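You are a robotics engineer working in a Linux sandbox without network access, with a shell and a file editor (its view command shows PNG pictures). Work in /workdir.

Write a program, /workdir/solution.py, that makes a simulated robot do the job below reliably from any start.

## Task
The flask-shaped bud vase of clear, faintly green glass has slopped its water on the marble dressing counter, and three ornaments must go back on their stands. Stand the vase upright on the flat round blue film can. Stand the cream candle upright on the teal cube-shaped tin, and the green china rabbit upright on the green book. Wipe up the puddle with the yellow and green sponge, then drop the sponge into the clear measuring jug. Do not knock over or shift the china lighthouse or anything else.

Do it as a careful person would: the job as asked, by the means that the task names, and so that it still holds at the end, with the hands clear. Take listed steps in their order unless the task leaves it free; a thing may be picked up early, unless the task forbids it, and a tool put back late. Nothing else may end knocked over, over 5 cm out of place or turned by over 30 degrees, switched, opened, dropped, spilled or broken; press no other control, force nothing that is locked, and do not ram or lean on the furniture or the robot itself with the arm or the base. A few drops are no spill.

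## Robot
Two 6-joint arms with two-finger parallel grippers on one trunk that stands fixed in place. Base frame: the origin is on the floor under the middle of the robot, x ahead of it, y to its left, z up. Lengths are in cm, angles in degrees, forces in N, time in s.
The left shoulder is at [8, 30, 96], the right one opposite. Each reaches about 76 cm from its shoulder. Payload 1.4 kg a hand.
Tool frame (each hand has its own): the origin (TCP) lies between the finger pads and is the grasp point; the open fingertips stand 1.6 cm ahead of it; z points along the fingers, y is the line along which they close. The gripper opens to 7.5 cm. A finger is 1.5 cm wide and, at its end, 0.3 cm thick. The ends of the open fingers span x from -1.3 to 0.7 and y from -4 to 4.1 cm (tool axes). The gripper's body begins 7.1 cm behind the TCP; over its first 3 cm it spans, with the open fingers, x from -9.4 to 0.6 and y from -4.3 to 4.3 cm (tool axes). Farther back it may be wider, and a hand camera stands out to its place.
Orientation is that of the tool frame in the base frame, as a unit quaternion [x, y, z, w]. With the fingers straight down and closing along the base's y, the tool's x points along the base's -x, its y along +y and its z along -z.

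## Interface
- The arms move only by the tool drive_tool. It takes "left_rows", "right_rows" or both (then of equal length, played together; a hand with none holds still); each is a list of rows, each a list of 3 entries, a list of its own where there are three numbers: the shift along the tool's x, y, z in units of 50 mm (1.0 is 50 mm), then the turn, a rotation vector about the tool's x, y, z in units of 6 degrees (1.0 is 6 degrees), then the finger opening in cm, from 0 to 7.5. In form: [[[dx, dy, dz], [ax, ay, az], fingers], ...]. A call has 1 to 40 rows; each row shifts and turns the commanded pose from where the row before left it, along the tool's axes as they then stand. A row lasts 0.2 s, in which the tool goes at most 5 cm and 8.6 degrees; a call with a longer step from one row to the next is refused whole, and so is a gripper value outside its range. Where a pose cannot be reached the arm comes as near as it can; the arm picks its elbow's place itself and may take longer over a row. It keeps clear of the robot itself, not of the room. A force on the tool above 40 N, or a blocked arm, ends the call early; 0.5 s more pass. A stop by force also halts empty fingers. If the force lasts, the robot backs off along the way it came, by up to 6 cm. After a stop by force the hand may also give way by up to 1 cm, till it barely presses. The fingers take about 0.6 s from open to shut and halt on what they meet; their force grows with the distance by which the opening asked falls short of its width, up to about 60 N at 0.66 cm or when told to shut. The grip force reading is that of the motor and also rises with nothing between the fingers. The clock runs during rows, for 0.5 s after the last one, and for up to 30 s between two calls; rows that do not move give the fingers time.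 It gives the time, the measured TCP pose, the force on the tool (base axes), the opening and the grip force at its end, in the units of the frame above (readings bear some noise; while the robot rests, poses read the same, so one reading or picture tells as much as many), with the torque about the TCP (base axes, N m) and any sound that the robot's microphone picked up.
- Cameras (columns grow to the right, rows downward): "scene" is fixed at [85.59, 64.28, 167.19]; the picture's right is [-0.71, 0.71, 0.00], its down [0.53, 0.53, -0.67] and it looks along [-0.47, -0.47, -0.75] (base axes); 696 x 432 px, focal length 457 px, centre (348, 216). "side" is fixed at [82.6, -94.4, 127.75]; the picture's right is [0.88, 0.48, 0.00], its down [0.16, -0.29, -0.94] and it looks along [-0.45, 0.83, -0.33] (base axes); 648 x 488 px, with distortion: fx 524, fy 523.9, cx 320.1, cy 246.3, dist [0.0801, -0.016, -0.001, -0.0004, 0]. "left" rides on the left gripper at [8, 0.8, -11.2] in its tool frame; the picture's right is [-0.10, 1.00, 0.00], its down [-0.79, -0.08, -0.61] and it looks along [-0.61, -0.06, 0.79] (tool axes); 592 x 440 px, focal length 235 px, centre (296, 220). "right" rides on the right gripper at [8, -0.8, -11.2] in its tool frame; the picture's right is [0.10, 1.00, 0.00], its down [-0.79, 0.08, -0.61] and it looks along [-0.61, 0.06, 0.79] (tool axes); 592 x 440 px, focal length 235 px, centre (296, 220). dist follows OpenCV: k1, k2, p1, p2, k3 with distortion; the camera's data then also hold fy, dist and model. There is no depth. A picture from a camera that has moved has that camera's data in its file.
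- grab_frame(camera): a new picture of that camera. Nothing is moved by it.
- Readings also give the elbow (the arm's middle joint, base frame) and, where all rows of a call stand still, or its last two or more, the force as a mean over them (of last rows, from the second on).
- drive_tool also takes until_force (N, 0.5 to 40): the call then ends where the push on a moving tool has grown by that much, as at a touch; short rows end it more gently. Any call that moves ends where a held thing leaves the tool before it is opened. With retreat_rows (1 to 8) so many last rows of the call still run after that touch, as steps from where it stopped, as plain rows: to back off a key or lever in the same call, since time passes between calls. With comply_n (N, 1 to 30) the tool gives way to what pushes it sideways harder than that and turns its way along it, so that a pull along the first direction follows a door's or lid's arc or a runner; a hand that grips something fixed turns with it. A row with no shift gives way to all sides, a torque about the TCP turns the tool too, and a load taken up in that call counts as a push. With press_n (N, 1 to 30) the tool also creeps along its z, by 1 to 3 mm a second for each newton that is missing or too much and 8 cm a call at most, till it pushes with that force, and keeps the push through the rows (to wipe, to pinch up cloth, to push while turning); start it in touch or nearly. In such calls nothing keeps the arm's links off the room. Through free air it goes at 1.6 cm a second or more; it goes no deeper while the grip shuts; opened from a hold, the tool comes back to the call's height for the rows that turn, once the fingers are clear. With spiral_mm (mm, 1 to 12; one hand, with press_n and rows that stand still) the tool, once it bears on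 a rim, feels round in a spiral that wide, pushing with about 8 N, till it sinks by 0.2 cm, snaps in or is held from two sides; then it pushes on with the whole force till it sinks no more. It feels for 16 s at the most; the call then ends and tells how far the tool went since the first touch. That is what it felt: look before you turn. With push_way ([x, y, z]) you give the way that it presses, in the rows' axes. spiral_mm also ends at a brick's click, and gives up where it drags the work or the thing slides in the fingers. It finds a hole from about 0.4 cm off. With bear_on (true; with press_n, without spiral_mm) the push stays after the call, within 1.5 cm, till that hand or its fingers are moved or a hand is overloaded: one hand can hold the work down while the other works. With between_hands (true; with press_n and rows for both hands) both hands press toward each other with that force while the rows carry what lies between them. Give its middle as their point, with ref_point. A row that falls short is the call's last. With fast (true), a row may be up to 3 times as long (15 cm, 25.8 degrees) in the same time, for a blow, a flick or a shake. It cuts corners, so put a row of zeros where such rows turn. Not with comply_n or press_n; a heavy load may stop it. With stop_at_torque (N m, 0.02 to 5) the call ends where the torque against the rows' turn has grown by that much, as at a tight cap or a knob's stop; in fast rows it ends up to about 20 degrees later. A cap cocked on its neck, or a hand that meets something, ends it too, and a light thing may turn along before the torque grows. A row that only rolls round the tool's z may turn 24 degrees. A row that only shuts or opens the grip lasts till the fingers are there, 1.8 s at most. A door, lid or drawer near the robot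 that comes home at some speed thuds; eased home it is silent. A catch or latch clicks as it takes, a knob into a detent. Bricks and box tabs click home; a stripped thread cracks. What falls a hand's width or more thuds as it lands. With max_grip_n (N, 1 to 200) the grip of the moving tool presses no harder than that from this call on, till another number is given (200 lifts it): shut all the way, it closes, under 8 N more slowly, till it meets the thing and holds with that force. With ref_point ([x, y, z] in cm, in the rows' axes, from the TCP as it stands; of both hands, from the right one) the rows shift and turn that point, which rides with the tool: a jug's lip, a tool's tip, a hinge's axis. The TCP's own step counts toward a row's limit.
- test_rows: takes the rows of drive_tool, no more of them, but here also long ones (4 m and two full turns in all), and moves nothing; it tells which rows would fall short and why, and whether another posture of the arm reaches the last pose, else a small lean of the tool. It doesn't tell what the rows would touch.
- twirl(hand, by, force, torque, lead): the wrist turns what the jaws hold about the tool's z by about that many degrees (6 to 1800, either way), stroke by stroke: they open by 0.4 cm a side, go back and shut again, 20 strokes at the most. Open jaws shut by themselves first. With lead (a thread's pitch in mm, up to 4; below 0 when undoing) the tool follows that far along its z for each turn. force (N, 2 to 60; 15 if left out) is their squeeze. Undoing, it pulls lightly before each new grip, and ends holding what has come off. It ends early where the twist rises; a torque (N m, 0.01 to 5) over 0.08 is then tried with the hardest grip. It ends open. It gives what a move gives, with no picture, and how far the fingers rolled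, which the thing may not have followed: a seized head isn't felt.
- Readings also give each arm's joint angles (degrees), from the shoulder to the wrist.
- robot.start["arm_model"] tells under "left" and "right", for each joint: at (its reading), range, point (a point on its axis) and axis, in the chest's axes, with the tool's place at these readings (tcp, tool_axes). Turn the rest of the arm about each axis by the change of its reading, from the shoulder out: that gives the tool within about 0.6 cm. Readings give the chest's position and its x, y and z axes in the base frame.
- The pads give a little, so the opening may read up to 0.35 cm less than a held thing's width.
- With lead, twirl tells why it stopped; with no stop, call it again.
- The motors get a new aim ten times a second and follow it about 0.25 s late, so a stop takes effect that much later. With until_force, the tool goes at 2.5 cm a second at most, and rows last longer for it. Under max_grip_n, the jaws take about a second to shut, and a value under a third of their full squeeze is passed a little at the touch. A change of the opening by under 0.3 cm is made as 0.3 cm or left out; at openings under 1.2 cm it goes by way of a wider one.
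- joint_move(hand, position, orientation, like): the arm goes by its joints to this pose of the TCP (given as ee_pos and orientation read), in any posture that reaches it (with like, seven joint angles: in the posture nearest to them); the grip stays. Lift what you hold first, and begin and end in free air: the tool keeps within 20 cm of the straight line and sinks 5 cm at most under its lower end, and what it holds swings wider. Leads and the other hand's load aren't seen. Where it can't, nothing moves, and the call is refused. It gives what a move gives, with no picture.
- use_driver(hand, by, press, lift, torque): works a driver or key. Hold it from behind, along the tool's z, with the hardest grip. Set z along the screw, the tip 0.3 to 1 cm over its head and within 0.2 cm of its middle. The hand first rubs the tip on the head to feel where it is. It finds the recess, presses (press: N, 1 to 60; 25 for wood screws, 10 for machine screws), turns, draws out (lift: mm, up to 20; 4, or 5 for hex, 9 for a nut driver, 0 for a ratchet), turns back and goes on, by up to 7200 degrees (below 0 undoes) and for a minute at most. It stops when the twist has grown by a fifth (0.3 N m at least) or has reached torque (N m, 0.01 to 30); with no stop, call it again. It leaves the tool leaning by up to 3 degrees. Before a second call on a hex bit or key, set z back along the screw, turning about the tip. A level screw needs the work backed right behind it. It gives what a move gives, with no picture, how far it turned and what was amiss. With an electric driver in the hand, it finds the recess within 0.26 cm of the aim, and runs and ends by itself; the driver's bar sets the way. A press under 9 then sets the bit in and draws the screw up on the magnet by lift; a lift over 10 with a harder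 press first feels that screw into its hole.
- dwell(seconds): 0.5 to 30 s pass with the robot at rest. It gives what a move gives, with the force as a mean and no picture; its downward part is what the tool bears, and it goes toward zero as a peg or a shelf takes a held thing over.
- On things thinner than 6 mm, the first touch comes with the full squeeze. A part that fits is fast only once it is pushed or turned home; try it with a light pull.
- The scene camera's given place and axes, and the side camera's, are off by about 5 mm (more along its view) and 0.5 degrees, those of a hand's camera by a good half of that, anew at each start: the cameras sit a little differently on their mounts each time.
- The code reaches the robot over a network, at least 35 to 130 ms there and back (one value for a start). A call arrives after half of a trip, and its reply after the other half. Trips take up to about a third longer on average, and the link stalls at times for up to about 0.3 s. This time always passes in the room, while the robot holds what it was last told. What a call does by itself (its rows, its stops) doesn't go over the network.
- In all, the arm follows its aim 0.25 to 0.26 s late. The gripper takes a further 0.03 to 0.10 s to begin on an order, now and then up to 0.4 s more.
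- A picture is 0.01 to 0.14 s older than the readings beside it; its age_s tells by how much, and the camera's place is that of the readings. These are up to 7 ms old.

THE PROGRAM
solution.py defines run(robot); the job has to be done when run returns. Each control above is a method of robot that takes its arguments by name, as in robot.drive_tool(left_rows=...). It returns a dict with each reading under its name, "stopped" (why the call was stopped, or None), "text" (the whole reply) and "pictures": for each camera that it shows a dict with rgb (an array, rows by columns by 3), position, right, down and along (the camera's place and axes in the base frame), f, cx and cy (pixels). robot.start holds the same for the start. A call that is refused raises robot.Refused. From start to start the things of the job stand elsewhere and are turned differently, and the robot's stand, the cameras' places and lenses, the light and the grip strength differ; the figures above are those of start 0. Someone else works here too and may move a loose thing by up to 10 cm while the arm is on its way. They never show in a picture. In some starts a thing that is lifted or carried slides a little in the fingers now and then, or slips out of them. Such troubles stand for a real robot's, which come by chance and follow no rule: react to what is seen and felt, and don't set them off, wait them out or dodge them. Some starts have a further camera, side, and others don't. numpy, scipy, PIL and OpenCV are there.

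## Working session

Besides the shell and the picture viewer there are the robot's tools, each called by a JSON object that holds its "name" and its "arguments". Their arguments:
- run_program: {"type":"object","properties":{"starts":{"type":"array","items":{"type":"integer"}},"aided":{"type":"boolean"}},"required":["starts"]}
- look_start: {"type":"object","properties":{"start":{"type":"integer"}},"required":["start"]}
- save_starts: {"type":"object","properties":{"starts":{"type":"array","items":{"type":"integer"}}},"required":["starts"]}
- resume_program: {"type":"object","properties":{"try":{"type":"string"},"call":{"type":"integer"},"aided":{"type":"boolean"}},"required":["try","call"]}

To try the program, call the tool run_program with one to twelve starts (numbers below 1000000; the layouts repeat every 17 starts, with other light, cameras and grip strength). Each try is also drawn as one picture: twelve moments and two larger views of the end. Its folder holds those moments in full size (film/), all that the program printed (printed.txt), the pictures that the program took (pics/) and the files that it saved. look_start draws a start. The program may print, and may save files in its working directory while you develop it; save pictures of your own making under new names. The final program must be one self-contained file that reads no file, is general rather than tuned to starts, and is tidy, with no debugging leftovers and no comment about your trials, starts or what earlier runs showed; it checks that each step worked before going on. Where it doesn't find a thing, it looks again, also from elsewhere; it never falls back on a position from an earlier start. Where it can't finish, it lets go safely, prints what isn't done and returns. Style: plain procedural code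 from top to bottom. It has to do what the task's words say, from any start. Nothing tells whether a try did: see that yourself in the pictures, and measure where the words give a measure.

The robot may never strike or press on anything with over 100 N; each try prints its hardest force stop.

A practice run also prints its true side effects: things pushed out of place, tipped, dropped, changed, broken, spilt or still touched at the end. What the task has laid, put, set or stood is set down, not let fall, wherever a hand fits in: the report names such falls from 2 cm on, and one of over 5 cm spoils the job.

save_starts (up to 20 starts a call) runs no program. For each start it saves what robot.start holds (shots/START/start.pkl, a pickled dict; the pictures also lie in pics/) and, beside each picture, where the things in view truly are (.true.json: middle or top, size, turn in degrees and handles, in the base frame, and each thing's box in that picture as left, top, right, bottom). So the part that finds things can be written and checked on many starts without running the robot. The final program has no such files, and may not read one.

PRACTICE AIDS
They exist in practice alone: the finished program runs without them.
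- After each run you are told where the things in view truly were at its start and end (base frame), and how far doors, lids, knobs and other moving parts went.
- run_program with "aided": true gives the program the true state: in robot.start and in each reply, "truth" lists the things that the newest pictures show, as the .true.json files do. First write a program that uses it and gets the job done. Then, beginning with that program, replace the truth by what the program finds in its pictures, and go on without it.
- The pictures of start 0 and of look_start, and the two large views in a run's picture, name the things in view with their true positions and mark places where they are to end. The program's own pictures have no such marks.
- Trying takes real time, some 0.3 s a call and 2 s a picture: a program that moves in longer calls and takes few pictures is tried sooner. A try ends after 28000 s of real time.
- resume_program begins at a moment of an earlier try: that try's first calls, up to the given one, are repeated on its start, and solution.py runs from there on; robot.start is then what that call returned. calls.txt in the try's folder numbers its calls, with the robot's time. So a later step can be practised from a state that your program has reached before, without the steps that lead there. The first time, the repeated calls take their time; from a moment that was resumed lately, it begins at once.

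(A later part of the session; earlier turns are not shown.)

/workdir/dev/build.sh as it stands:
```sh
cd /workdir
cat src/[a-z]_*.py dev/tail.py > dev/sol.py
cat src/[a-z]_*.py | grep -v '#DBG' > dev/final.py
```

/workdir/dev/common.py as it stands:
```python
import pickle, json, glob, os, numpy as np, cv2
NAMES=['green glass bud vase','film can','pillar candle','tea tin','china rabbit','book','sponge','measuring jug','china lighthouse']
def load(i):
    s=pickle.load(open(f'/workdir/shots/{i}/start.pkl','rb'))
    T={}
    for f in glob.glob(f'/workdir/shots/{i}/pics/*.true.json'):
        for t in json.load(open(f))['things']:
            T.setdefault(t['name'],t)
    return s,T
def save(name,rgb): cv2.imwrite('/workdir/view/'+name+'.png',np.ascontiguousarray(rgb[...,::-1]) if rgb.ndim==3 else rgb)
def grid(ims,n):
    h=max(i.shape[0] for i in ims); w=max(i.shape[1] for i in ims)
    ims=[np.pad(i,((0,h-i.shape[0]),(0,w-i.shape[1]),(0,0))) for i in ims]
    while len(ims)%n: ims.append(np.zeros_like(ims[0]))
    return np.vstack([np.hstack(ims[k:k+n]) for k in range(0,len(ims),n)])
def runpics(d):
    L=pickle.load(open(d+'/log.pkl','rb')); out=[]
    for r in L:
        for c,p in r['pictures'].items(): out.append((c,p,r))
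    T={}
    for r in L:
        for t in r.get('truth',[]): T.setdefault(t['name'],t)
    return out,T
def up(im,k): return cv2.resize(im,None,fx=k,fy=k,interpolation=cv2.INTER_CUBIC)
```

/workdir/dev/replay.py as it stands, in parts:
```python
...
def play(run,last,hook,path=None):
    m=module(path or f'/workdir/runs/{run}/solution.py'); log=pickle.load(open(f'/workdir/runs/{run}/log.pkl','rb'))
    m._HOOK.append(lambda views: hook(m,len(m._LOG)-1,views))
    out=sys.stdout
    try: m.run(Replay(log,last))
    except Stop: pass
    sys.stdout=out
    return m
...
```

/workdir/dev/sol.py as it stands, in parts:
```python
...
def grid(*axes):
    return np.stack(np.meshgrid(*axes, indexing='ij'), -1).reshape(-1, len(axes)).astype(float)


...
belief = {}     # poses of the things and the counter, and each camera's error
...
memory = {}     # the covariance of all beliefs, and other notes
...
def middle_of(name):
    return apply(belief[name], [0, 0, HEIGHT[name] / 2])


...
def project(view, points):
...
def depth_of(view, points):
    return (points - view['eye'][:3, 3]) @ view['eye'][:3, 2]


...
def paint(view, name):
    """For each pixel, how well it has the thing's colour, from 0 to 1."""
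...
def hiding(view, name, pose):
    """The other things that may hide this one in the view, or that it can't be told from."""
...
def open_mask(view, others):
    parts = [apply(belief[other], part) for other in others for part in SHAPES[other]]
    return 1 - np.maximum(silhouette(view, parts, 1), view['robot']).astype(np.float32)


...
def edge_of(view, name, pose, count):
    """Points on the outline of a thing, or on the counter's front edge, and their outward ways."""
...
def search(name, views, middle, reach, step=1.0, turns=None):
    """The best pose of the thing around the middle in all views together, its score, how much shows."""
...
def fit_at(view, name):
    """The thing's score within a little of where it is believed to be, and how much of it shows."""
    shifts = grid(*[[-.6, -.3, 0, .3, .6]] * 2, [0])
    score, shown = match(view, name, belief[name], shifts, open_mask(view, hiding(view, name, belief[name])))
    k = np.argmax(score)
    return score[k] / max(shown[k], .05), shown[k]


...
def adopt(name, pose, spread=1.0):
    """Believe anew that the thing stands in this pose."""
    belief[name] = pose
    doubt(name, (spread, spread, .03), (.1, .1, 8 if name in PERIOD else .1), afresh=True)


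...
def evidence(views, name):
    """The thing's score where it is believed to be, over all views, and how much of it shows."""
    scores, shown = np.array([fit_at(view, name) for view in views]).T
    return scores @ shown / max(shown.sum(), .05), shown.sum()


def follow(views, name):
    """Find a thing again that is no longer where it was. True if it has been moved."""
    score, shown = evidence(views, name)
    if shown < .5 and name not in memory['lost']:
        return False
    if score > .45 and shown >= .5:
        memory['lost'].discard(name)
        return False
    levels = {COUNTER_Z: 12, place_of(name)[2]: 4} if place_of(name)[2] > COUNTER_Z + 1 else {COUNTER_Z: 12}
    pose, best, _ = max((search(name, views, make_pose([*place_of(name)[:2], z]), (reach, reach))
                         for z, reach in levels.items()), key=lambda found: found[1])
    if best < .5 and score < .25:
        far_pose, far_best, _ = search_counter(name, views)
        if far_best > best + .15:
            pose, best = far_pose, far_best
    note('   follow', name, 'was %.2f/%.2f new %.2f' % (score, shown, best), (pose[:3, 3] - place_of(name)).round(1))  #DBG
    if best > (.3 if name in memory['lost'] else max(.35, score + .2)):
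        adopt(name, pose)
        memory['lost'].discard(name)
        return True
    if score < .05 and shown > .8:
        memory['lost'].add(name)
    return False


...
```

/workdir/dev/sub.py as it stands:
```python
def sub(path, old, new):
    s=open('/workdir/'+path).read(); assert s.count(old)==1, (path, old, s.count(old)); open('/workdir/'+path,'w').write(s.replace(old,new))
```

View /workdir/runs/009_start0/film.png

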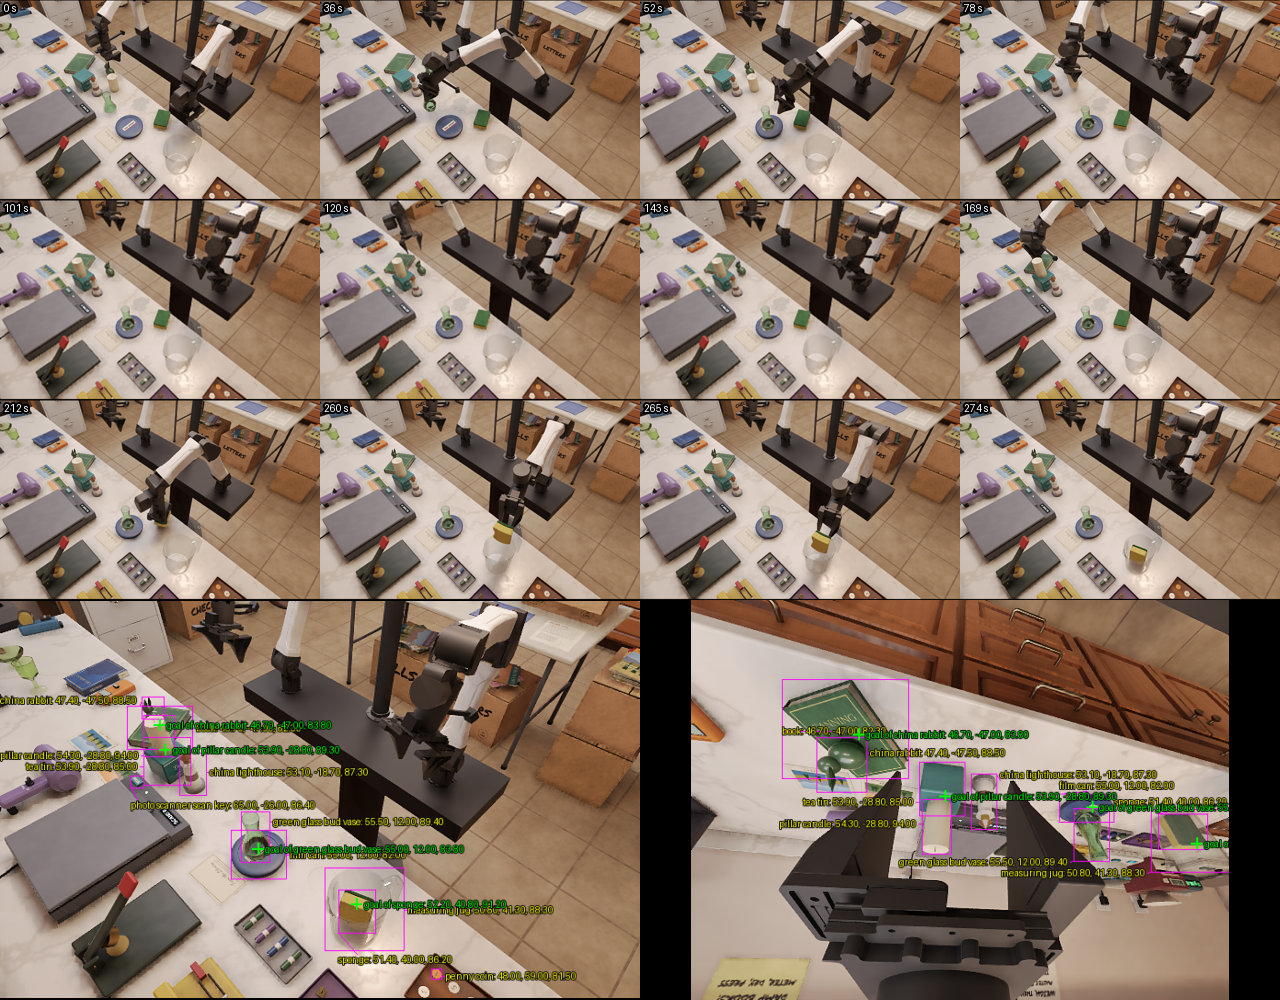

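```bash
cd /workdir; cut -c1-210 runs/009_start0/notes.txt | grep -v ' way ' | sed -n 1,200p; ls runs/009_start0 runs/009_start0/film; du -sh runs; df -h . | tail -1
```

```text
[7]    puddle [40.4  3.8 81. ] core 0.89 area 52.875
[7]   look leriscsi  book:0.9 can:0.8 tin:0.9 spon:0.9 rabb:0.5 vase:0.9 cand:0.7 ligh:0.6 jug:0.7 | [0.6 0.1 0.2] [ 1.4 -2.8  1.6]
[7] PLAN vase left cost 0.7 heading -30 tilt 49 
[12]   look lescsi  book:0.9 can:0.8 tin:0.8 spon:0.8 rabb:0.6 vase:0.9 cand:0.7 ligh:0.6 jug:0.8 | [ 0.1 -0.1 -0.6] [ 0.8 -1.9  1.9]
[14]   look le  vase:0.8 cand:0.8 ligh:0.6 | [ 0.1 -0.2 -0.7] [ 1.  -1.8  2.1]
[16]   look le  tin:1.0 vase:0.9 cand:1.0 ligh:0.7 | [-0.  -0.1 -0.7] [ 1.  -1.2  2. ]
[18]   look le  tin:0.9 vase:0.9 ligh:0.8 | [ 0.1 -0.2 -0.6] [ 0.8 -1.4  2.1]
[18]    before grip [55.17 -2.28 89.57] w 7.49 g 0.1 F [-6.6, 4.6, -0.7] 
[19]    gripped [55.57 -2.45 89.81] w 3.56 g 21.8 F [-3.2, 1.8, 0.4] 
[21]    lifted [55.39 -2.28 92.82] w 3.56 g 22.4 F [2.1, -1.9, -4.2] true [55.3, -2.5, 90.4] tilt 1 foot [83.8, 97.0]
[24]   look lescsi  book:0.8 can:0.8 tin:0.8 spon:0.9 rabb:0.6 vase:0.7[,0.,,0.2,-0.,] cand:0.7 ligh:0.7 jug:0.8 | [ 0.2 -0.2 -0.6] [ 0.9 -1.1  2.2] lean 1
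[25]    over [55.01 12.07 95.65] w 3.56 g 21.9 F [7.4, -2.3, -1.1] true [55.1, 11.9, 93.6] tilt 2 foot [86.9, 100.3]
[28]   look lescsi  book:0.8 can:0.8 tin:0.8 spon:0.8 rabb:0.6 vase:0.8[,0.1,0.2,-0.,] cand:0.7 ligh:0.6 jug:0.8 | [-0.  -0.  -0.6] [ 0.8 -1.7  2.3] lean 1
[30]    over [55.02 12.43 93.4 ] w 3.56 g 21.6 F [-1.6, 0.2, -0.4] true [55.0, 12.2, 91.3] tilt 2 foot [84.7, 97.9]
[33]   look lescsi  book:0.8 can:0.8 tin:0.8 spon:0.8 rabb:0.6 vase:0.8[,0.2,0.2,-0.1] cand:0.6 ligh:0.6 jug:0.8 | [-0.1  0.  -0.6] [ 1.  -1.7  2.4] lean 1
[34]    lower 0.70 [55.13 12.46 92.37] w 3.56 g 21.5 F [-0.5, -0.2, 0.6] true [55.0, 12.2, 90.2] tilt 2 foot [83.6, 96.8]
[35]    lower 0.06 [55.19 12.46 91.73] w 3.56 g 22.3 F [-0.5, -0.2, 0.2] true [55.0, 12.2, 89.5] tilt 2 foot [82.9, 96.1]
[36]    lower 0.04 [55.48 12.39 91.71] w 3.56 g 21.9 F [3.1, -1.5, 1.7] true [55.3, 12.1, 89.5] tilt 2 foot [82.9, 96.2]
[37]    eased [55.48 12.38 91.71] w 3.56 g 22.6 F [-3.9, 1.0, -2.1] true [55.3, 12.1, 89.5] tilt 2 foot [82.9, 96.2]
[42]   look lescsi  book:0.8 can:0.9 tin:0.8 spon:0.8 rabb:0.6 vase:0.9 cand:0.7 ligh:0.6 jug:0.8 | [-0.4  0.1 -0.6] [ 1.1 -1.5  2.3]
[47]   look lescsi  book:0.9 can:0.9 tin:0.8 spon:0.9 rabb:0.5 vase:0.9 cand:0.7 ligh:0.6 jug:0.8 | [ 0.1  0.6 -0.3] [ 0.7 -2.3  2. ]
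[47] PLAN candle right cost 0.0 heading -0 tilt 28 
[51]   look riscsi  book:0.9 can:0.9 tin:0.8 spon:0.8 rabb:0.5 vase:0.9 cand:0.7 ligh:0.6 jug:0.8 | [ 0.4 -0.5  0.1] [ 1.4  2.8 -1.5]
[54]   look ri  book:0.8 can:0.8 tin:0.9 rabb:0.6 vase:1.0 cand:0.8 ligh:0.5 | [ 0.5 -0.5  0.2] [ 1.1  2.5 -1.7]
[57]   look ri  can:0.9 tin:0.9 rabb:0.8 vase:0.9 cand:0.8 ligh:0.5 | [ 0.5 -0.5  0.3] [ 1.   2.5 -1.8]
[59]   look ri  can:0.9 tin:1.0 vase:0.8 cand:0.7 ligh:0.9 | [ 0.5 -0.5  0.1] [ 0.7  2.9 -1.8]
[61]    before grip [ 43.71 -14.39  86.92] w 7.49 g 0.0 F [4.0, 1.1, 0.8] 
[62]    gripped [ 43.73 -14.35  86.89] w 5.15 g 22.6 F [-2.0, -1.5, 0.3] 
[64]    lifted [ 43.49 -14.51  90.23] w 5.15 g 22.0 F [-3.2, -1.6, -5.7] true [44.0, -14.5, 89.3] tilt 1 foot [84.2, 94.3]
[67]   look riscsi  book:0.8 can:0.9 tin:0.8 spon:0.8 rabb:0.7 vase:0.9 cand:0.8[,0.2,0.,-0.4] ligh:0.6 jug:0.7 | [ 0.6 -0.6  0.1] [ 0.9  3.2 -1.6] lean 4
[69]    over [ 52.93 -28.85  98.57] w 5.15 g 22.2 F [-3.7, -0.1, -2.4] true [53.6, -28.1, 97.8] tilt 3 foot [92.6, 103.0]
[72]   look riscsi  book:0.9 can:0.8 tin:0.8 spon:0.8 rabb:0.5 vase:0.9 cand:0.8[,0.2,-0.1,-0.1] ligh:0.7 jug:0.8 | [0.5 0.1 0.5] [ 0.3  3.6 -0.6] lean 3
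[73]    over [ 53.61 -28.94  96.66] w 5.15 g 22.0 F [-9.7, 1.1, -4.1] true [53.9, -28.8, 96.1] tilt 1 foot [91.0, 101.1]
[76]   look riscsi  book:0.9 can:0.8 tin:0.8 spon:0.9 rabb:0.5 vase:0.9 cand:0.8[,0.2,-0.1,-0.1] ligh:0.7 jug:0.8 | [0.5 0.2 0.4] [ 0.2  3.4 -0.7] lean 1
[77]    lower 1.00 [ 53.82 -28.9   95.8 ] w 5.15 g 22.1 F [-1.4, 0.0, 0.5] true [54.2, -28.8, 95.1] tilt 2 foot [90.0, 100.2]
[78]    lower -0.03 [ 53.85 -28.89  94.77] w 5.15 g 21.9 F [-0.6, -0.1, 0.4] true [54.2, -28.9, 94.1] tilt 1 foot [89.0, 99.2]
[79]    lower -0.11 [ 53.94 -28.9   94.69] w 5.15 g 22.3 F [4.5, 1.0, 4.8] true [54.3, -28.9, 94.1] tilt 1 foot [89.0, 99.1]
[80]    eased [ 53.93 -28.92  94.72] w 5.15 g 22.8 F [-1.7, 0.9, -0.9] true [54.3, -28.9, 94.1] tilt 1 foot [89.0, 99.1]
[85]   look riscsi  book:0.9 can:0.9 tin:0.8 spon:0.8 rabb:0.5 vase:0.9 cand:0.9 ligh:0.7 jug:0.8 | [ 0.5 -0.   0.3] [-0.4  3.1 -0.6]
[90]   look riscsi  book:0.9 can:0.8 tin:0.8 spon:0.8 rabb:0.6 vase:1.0 cand:0.5 ligh:0.6 jug:0.7 | [ 0.2 -0.2 -0.2] [-1.2  3.3 -0.4]
[90] PLAN rabbit right cost 3.3 heading 78 tilt 35 
[94]    follow rabbit was -0.33/2.99 new 0.52 [ 3.  -4.7  0. ]
[94]   look riscsi  book:0.8 can:0.9 tin:0.8 spon:0.8 rabb:0.6 vase:0.9 cand:0.6 ligh:0.7 jug:0.7 | [-0.  -0.2  0.3] [-2.3 -0.2  0.7]
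[94]    abort: moved [ 2.9 -5.   0. ] swung 1
[94]    FAIL close_in rabbit
[99]   look riscsi  book:0.9 can:0.8 tin:0.8 spon:0.8 rabb:0.6 vase:1.0 cand:0.5 ligh:0.6 jug:0.7 | [ 0.2 -0.2 -0.2] [-1.3  3.2 -0.1]
[99] PLAN rabbit right cost 4.0 heading 79 tilt 35 
[103]   look riscsi  book:0.8 can:0.8 tin:0.8 spon:0.8 rabb:0.6 vase:0.9 cand:0.6 ligh:0.7 jug:0.7 | [-0.1 -0.3  0.4] [-2.3 -0.6  0.7]
[106]   look ri  can:0.8 tin:1.0 spon:0.7 rabb:0.5 vase:0.9 cand:0.6 jug:0.7 | [-0.  -0.3  0.3] [-2.3 -0.5  1. ]
[109]   look ri  can:0.9 tin:1.0 spon:0.7 rabb:0.6 vase:0.9 cand:0.6 jug:0.8 | [ 0.1 -0.1  0.2] [-2.5  0.   1.1]
[112]   look ri  can:0.9 tin:1.0 spon:0.7 rabb:0.7 vase:0.8 | [ 0.1 -0.1  0.1] [-2.5  0.2  1.2]
[112]    before grip [ 41.55 -31.6   84.07] w 7.49 g 0.0 F [-0.2, -0.4, 1.7] 
[113]    gripped [ 41.44 -31.55  83.87] w 4.79 g 21.4 F [0.6, -0.9, 1.6] 
[114]    lifted [ 40.95 -31.39  86.31] w 4.79 g 21.4 F [0.4, 1.4, -3.2] true [40.9, -31.0, 88.4] tilt 1 foot [83.3, 93.5]
[117]    follow candle was 0.42/2.50 new 0.37 [0.  0.3 0. ]
[117]   look riscsi  book:0.8 can:0.8 tin:0.8 spon:0.7 rabb:0.5[,0.4,-0.6,0.4] vase:0.9 cand:0.4 ligh:0.7 jug:0.8 | [0.2 0.  0.2] [-2.5 -0.4  1.3] lean 4
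[118]    stopped: stopped in row 6 (right hand): the held thing left the tool; the commanded pose is now the measured one
[118]    DROPPED rabbit [ 42.  -32.3  85.5]
[118]    over [ 41.48 -32.55  87.97] w 3.78 g 0.0 F [0.4, -0.1, -0.5] 
[124]   look riscsi  book:0.9 can:0.8 tin:0.8 spon:0.8 rabb:0.6 vase:1.0 cand:0.5 ligh:0.6 jug:0.7 | [ 0.3 -0.2 -0.2] [-1.3  3.1 -0. ]
[124] PLAN rabbit right cost 4.5 heading -73 tilt 42 
[128]   look riscsi  book:0.9 can:0.8 tin:0.8 spon:0.8 rabb:0.6 vase:0.9 cand:0.6 ligh:0.7 jug:0.7 | [-0.2 -0.   0.4] [ 0.9 -0.9 -1.7]
[130]   look ri  book:0.9 tin:0.8 rabb:0.7 ligh:0.6 | [-0.  -0.1  0.4] [ 1.1 -0.6 -2.1]
[133]   look ri  book:0.9 tin:0.8 rabb:0.6 cand:1.0 | [ 0.  -0.1  0.3] [ 1.  -0.1 -2. ]
[135]   look ri  tin:0.7 rabb:0.6 | [ 0.1 -0.1  0.2] [ 1.1 -0.2 -2.5]
[137]    before grip [ 41.73 -30.46  83.37] w 7.49 g 0.0 F [2.0, 0.4, -0.6] 
[138]    gripped [ 41.63 -30.43  83.36] w 4.9 g 23.5 F [0.2, -0.4, 0.3] 
[139]    lifted [ 41.2  -30.45  86.11] w 4.9 g 22.9 F [0.3, -0.6, -3.1] true [41.3, -30.8, 88.8] tilt 1 foot [83.6, 93.9]
[142]   look riscsi  book:0.8 can:0.8 tin:0.7 spon:0.8 rabb:0.7[-0.1,-0.4,-0.,] vase:0.9 cand:0.6 ligh:0.7 jug:0.7 | [ 0.1 -0.1  0.2] [ 1.4  0.5 -2.2] lean 1
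[143]    over [ 46.68 -46.35  89.72] w 4.9 g 23.0 F [-2.5, 1.2, 0.3] true [46.9, -46.0, 92.1] tilt 3 foot [86.8, 97.3]
[146]   look riscsi  book:0.7 can:0.8 tin:0.7 spon:0.8 rabb:0.4[-0.4,-0.2,-0.4] vase:0.9 cand:0.7 ligh:0.7 jug:0.7 | [ 0.8 -0.  -0.4] [ 1.2  0.9 -1.6] lean 2
[148]    over [ 46.72 -46.95  87.99] w 4.9 g 22.9 F [0.4, -1.3, 0.7] true [47.1, -47.4, 90.3] tilt 1 foot [85.2, 95.4]
[151]   look riscsi  book:0.7 can:0.8 tin:0.7 spon:0.8 rabb:0.2[-0.3,-0.2,-0.3] vase:0.9 cand:0.7 ligh:0.7 jug:0.7 | [ 0.8 -0.1 -0.4] [ 1.3  1.  -1.4] lean 0
[152]    lower 0.34 [ 46.79 -47.01  86.84] w 4.9 g 22.2 F [0.0, 0.7, 0.9] true [47.2, -47.5, 89.2] tilt 1 foot [84.1, 94.3]
[153]    lower -0.29 [ 46.76 -46.99  86.21] w 4.9 g 23.2 F [-0.1, 0.3, 2.0] true [47.2, -47.5, 88.6] tilt 1 foot [83.5, 93.7]
[154]    lower -0.33 [ 47.02 -47.14  86.17] w 4.9 g 22.8 F [1.8, 1.4, 2.9] true [47.4, -47.5, 88.6] tilt 0 foot [83.5, 93.6]
[155]    eased [ 47.01 -47.14  86.22] w 4.9 g 22.8 F [2.8, 0.3, 1.5] true [47.4, -47.6, 88.6] tilt 0 foot [83.5, 93.6]
[160]    follow rabbit was 0.31/1.22 new 0.31 [-1.3  2.   0. ]
[160]   look riscsi  book:0.8 can:0.8 tin:0.7 spon:0.8 rabb:0.3 vase:0.9 cand:0.7 ligh:0.7 jug:0.7 | [ 0.7  0.  -0.2] [ 2.6  0.3 -1.8]
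[165]    follow rabbit was 0.41/1.56 new 0.19 [ 2.3 -3.   0. ]
[165]   look riscsi  book:0.8 can:0.8 tin:0.8 spon:0.8 rabb:0.4 vase:0.9 cand:0.5 ligh:0.6 jug:0.7 | [ 0.3  0.  -0.2] [-1.   3.2 -0.2]
[171]    follow rabbit was 0.41/1.63 new 0.37 [0.  0.4 0. ]
[171]   look leriscsi  book:0.9 can:0.9 tin:0.9 spon:0.9 rabb:0.4 vase:0.9 cand:0.6 ligh:0.6 jug:0.8 | [ 0.3  0.4 -0.2] [ 1.3 -2.5  1.8]
[171]    puddle [40.5  3.7 81. ] core 0.94 area 50.6875
[172] PLAN sponge left cost 3.4 heading 29 tilt 0 
[176]    follow rabbit was 0.44/0.97 new 0.34 [-1.3 -2.4  0. ]
[176]   look lescsi  book:0.8 can:0.9 tin:0.7 spon:0.8 rabb:0.4 vase:0.9 cand:0.5 ligh:0.7 jug:0.7 | [-0.1  0.4  0.9] [ 4.3 -2.2  2.1]
[179]   look le  can:1.0 spon:1.0 | [-0.2  0.4  1. ] [ 4.8 -2.2  1.7]
[181]   look le  can:1.0 spon:1.0 | [-0.2  0.3  1. ] [ 4.8 -2.4  1.7]
[183]   look le  can:1.0 spon:1.0 | [-0.3  0.3  1. ] [ 4.6 -2.4  1.7]
[183]    before grip [40.26 20.25 83.66] w 7.45 g 0.0 F [1.2, 0.7, 1.8] 
[184]    gripped [40.21 20.25 83.55] w 4.18 g 6.3 F [4.1, -0.2, 1.5] 
[185]    lifted [39.97 20.35 86.04] w 3.67 g 6.1 F [5.6, -0.5, -2.2] true [40.6, 20.4, 84.7] tilt None foot 86.7
[188]   look lescsi  book:0.8 can:0.9 tin:0.7 spon:0.7[-0.1,0.3,-0.7] rabb:0.5 vase:0.9 cand:0.5 ligh:0.7 jug:0.7 | [-0.3  0.3  0.9] [ 4.3 -1.9  1.8] lean 8
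[188]    wipe cost 1.2 [40.4  4.6 81. ] [4.4 4.4 0. ] 3
[193]   look lescsi  book:0.8 can:0.8 tin:0.7 spon:0.8[-0.1,0.6,0.1] rabb:0.5 vase:0.9 cand:0.5 ligh:0.7 jug:0.8 | [-0.6  0.5 -0.1] [ 3.4 -1.   2.4] lean 0
[193]    wipe cost 1.7 [40.4  4.6 81. ] [4.4 4.4 0. ] 3
[195]    lower 0.51 [39.15 -0.39 85.54] w 3.67 g 6.3 F [0.3, 0.6, 2.8] true [39.3, -0.7, 83.3] tilt None foot 85.6
[196]    lower 0.07 [39.14 -0.54 85.11] w 3.67 g 6.4 F [0.6, 0.1, 3.5] true [39.3, -0.9, 83.1] tilt None foot 85.2
[197]    lower -0.18 [39.15 -0.66 84.86] w 3.67 g 6.2 F [1.5, 0.5, 3.7] true [39.3, -0.9, 82.9] tilt None foot 85.0
[198]    lower -0.44 [39.1  -0.79 84.6 ] w 3.67 g 7.5 F [3.7, -1.4, 4.2] true [39.2, -1.0, 82.8] tilt None foot 84.8
[199]    wiped [42.54  7.85 84.27] w 3.67 g 8.1 F [4.3, -5.4, 5.3] true [42.6, 7.0, 82.8] tilt None foot 85.0
[200]    wiped [39.4   3.36 83.9 ] w 3.71 g 8.9 F [-3.5, 7.3, 7.1] true [39.8, 3.7, 82.6] tilt None foot 84.3
[209]   look leriscsi  book:0.8 can:0.9 tin:0.8 spon:0.9[-0.1,0.3,-0.2] rabb:0.5 vase:0.9 cand:0.5 ligh:0.7 jug:0.7 | [-0.4  0.1  0.4] [ 3.3 -1.2  2.4] lean 3
[209]    water left 0.0 seen 1.00
[210]    drop [20. 80.] price 11.0 girth 3.4
[214]   look lescsi  book:0.8 can:0.8 tin:0.7 spon:0.9[0.5,0.5,0.1] rabb:0.5 vase:0.9 cand:0.6 ligh:0.7 jug:0.8 | [-1.3  0.5 -0.1] [2.7 1.5 3. ] lean 83
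[218]   look lescsi  book:0.8 can:0.8 tin:0.7 spon:0.9[0.6,0.6,0.1] rabb:0.5 vase:0.9 cand:0.5 ligh:0.7 jug:0.8 | [-1.4  0.6 -0.1] [2.2 3.3 3.2] lean 84
[222]   look lescsi  book:0.8 can:0.8 tin:0.7 spon:0.6[0.6,0.5,0.2] rabb:0.5 vase:0.9 cand:0.5 ligh:0.7 jug:0.8 | [-1.6  0.6  0. ] [1.7 3.7 3.3] lean 86
[222]    dropping [-0.1  0.3 -0. ] [50.4  40.61 98.6 ] w 3.67 g 5.6 F [0.0, 0.1, 2.7] true [51.9, 40.8, 98.6] tilt None foot 103.6
[228]   look lescsi  book:0.9 can:0.9 tin:0.8 rabb:0.5 vase:0.9 cand:0.6 ligh:0.6 jug:0.7 NO-sponge | [-0.2  0.9 -0.4] [ 0.8 -2.2  2.1]
[228]    in jug 0.66/2.68
[232]   look leriscsi  book:0.9 can:0.9 tin:0.9 rabb:0.5 vase:0.9 cand:0.6 ligh:0.5 jug:0.7 NO-sponge | [-0.1  0.9 -0.4] [ 0.7 -2.3  2.1]
All done.
runs/009_start0:
calls.txt
film
film.png
log.pkl
notes.txt
pics
printed.txt
solution.py

runs/009_start0/film:
00_0s.png
01_36s.png
02_52s.png
03_78s.png
04_101s.png
05_120s.png
06_143s.png
07_169s.png
08_212s.png
09_260s.png
10_265s.png
11_274s.png
1.5G	runs
/dev/vda        252G  3.2G   78G   4% /
```

```bash
cd /workdir/dev; cat > t.py <<'EOF'
import sys
from replay import *
ims=[]
run,name=sys.argv[1],sys.argv[2]; want=[int(a) for a in sys.argv[3:]]
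def hook(m,k,views):
    if k in want:
        for v in views:
            c=m.project(v,m.middle_of(name)); r=int(9*v['f']/m.depth_of(v,m.middle_of(name)))
            if not(0<c[0]<v['rgb'].shape[1] and 0<c[1]<v['rgb'].shape[0]) or r<0: continue
            M=np.array([[100/r,0,100-c[0]*100/r],[0,100/r,100-c[1]*100/r]])
            a=cv2.warpAffine(v['rgb'],M,(200,200),flags=cv2.INTER_CUBIC)
            om=m.open_mask(v,m.hiding(v,name,m.belief[name]))
            p=np.dstack([m.paint(v,name)*255,m.paint(v,name)*255,(1-om)*160]).astype(np.uint8) if name!='jug' else v['rgb']
            b=cv2.warpAffine(p,M,(200,200))
            pts,_=m.edge_of(v,name,m.belief[name],90)
            for u in m.project(v,pts)@M[:,:2].T+M[:,2]:
                if 0<=u[0]<200 and 0<=u[1]<200: b[int(u[1]),int(u[0])]=(255,0,0); 
            cv2.putText(a,'%d %s %.2f/%.2f'%(k,v['camera'][:2],*m.fit_at(v,name)),(2,12),0,.45,(255,255,0))
            ims.append(np.vstack([a,b]))
play(run,max(want),hook)
C.save('a',C.grid(ims,6))
EOF
cp t.py crop.py; time python crop.py 009_start0 rabbit 103 151 160 165
```

```text
real	0m50.028s
user	0m49.388s
sys	0m1.109s
```

View /workdir/view/a.png

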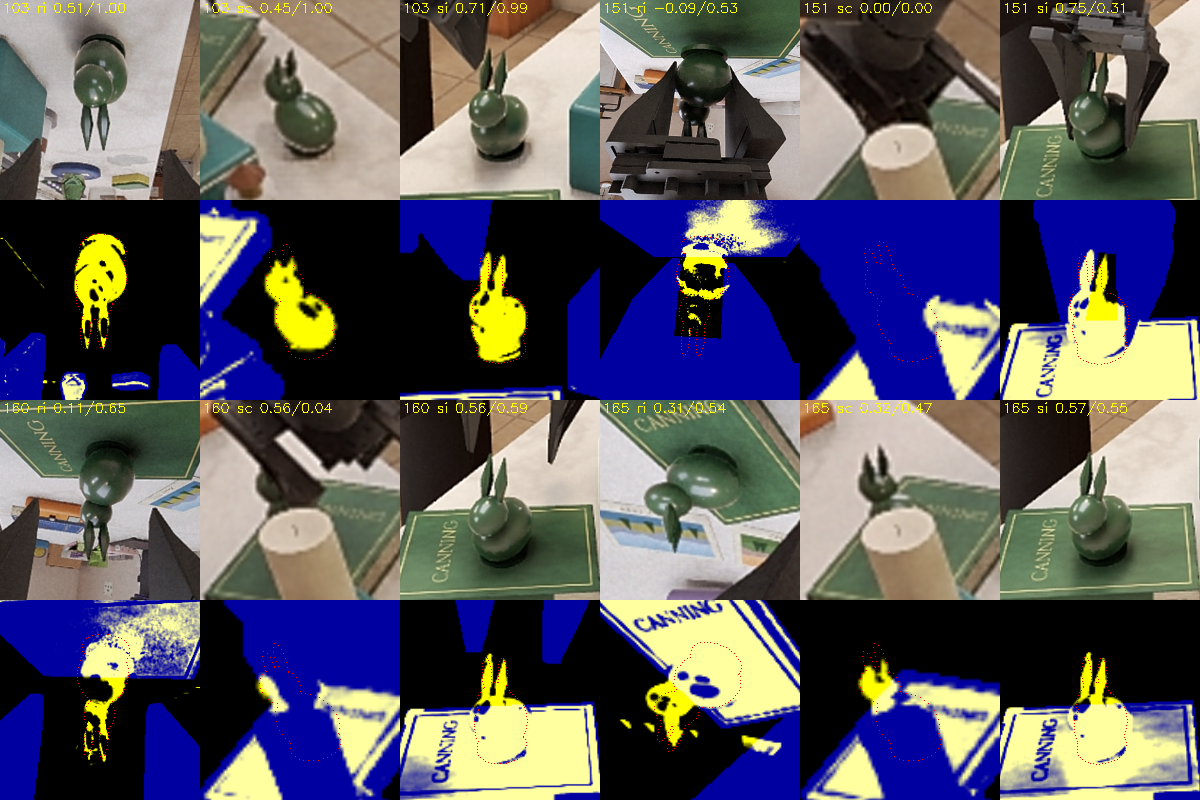

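```bash
cd /workdir/dev; python - <<'EOF'
from sub import sub
sub('src/b_see.py','''    return scores @ shown / max(shown.sum(), .05), shown.sum()
''','''    return scores @ shown / max(shown.sum(), .5), shown.sum()
''')
sub('src/b_see.py','''    if score > .45 and shown >= .5:
''','''    if score > .45:
''')
sub('src/b_see.py','''    if best > (.3 if name in memory['lost'] else max(.35, score + .2)):
        adopt(name, pose)
        memory['lost'].discard(name)
        return True
    if score < .05 and shown > .8:
        memory['lost'].add(name)
    return False
''','''    moved = best > max(.3, score + .2)
    if moved:
        adopt(name, pose)
    if moved or score > .2:
        memory['lost'].discard(name)
    elif score < .05 and shown > .8:
        memory['lost'].add(name)
    return moved
''')
EOF
cd ..; sh dev/build.sh; cp dev/sol.py solution.py
cat > dev/summ.py <<'EOF'
"""summ.py RUNPREFIX: the notable lines of each run's notes."""
import sys,glob,re
for d in sorted(glob.glob(f'/workdir/runs/{sys.argv[1]}*'),key=lambda s:int(s.split('start')[1])):
    print('==',d.split('/')[-1])
    try: L=open(d+'/notes.txt').read().split('\n')
    except FileNotFoundError: continue
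    out=[]
    for l in L:
        m=re.search(r'follow (\w+) was (\S+)/(\S+) new (\S+)',l)
        if m and float(m[4])<=max(.3,float(m[2])+.2) and float(m[2])>.2: continue
        if any(w in l for w in ('FAIL','DROPPED','stopped','abort','follow','locate','water left','in jug','PLAN','puddle')) or l[:1]!='[':
            out.append(re.sub(r'\s+',' ',l).replace('heading ','h').replace('tilt ','t').replace('cost ','c').replace('stopped: stopped in ','').replace('; the commanded pose is now the measured one','')[:110])
    print(' | '.join(o for o in out if o))
EOF
python dev/summ.py 009
```

```text
== 009_start0
[7] puddle [40.4 3.8 81. ] core 0.89 area 52.875 | [7] PLAN vase left c0.7 h-30 t49  | [47] PLAN candle right c0.0 h-0 t28  | [90] PLAN rabbit right c3.3 h78 t35  | [94] follow rabbit was -0.33/2.99 new 0.52 [ 3. -4.7 0. ] | [94] abort: moved [ 2.9 -5. 0. ] swung 1 | [94] FAIL close_in rabbit | [99] PLAN rabbit right c4.0 h79 t35  | [118] row 6 (right hand): the held thing left the tool | [118] DROPPED rabbit [ 42. -32.3 85.5] | [124] PLAN rabbit right c4.5 h-73 t42  | [171] puddle [40.5 3.7 81. ] core 0.94 area 50.6875 | [172] PLAN sponge left c3.4 h29 t0  | [209] water left 0.0 seen 1.00 | [228] in jug 0.66/2.68 | All done.
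== 009_start1
[7] puddle [50.1 8.7 81. ] core 0.69 area 55.625 | [7] PLAN vase left c1.6 h-30 t56  | [47] PLAN candle right c0.7 h10 t49  | [89] PLAN rabbit right c5.2 h67 t35  | [139] puddle [50.8 8.3 81. ] core 0.65 area 51.375 | [140] PLAN sponge left c10.4 h55 t28  | [179] water left 0.0 seen 1.00 | [199] in jug 0.53/2.59 | All done.
== 009_start2
[7] puddle [49.8 4.3 81. ] core 0.93 area 53.1875 | [7] PLAN vase left c0.8 h-20 t49  | [54] PLAN candle right c0.8 h-60 t42  | [94] PLAN rabbit right c2.7 h-37 t35  | [142] puddle [50.1 4. 81. ] core 0.94 area 52.9375 | [143] PLAN sponge left c9.1 h-22 t28  | [180] water left 0.0 seen 1.00 | [200] in jug 0.67/2.26 | All done.
== 009_start10
[7] puddle [50.7 8.7 81. ] core 0.70 area 53.875 | [7] PLAN vase right c2.6 h10 t49 [58.35012987 4. 81. ] | [51] row 3 (right hand): the arm was blocked | [57] follow vase was 0.34/2.24 new 0.58 [-1.7 -0.7 0. ] | [62] PLAN vase left c2.4 h-60 t49  | [79] follow candle was -0.03/1.90 new 0.34 [-3.4 10.8 0. ] | [86] follow candle was -0.06/2.00 new 0.16 [-4.3 11.7 0. ] | [110] PLAN candle right c1.4 h10 t56  | [153] PLAN rabbit right c4.6 h-39 t35  | [203] puddle [50.6 8.5 81. ] core 0.66 area 51.0 | [204] PLAN sponge left c9.2 h31 t28  | [240] water left 0.0 seen 1.00 | [261] in jug 0.68/2.59 | All done.
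```

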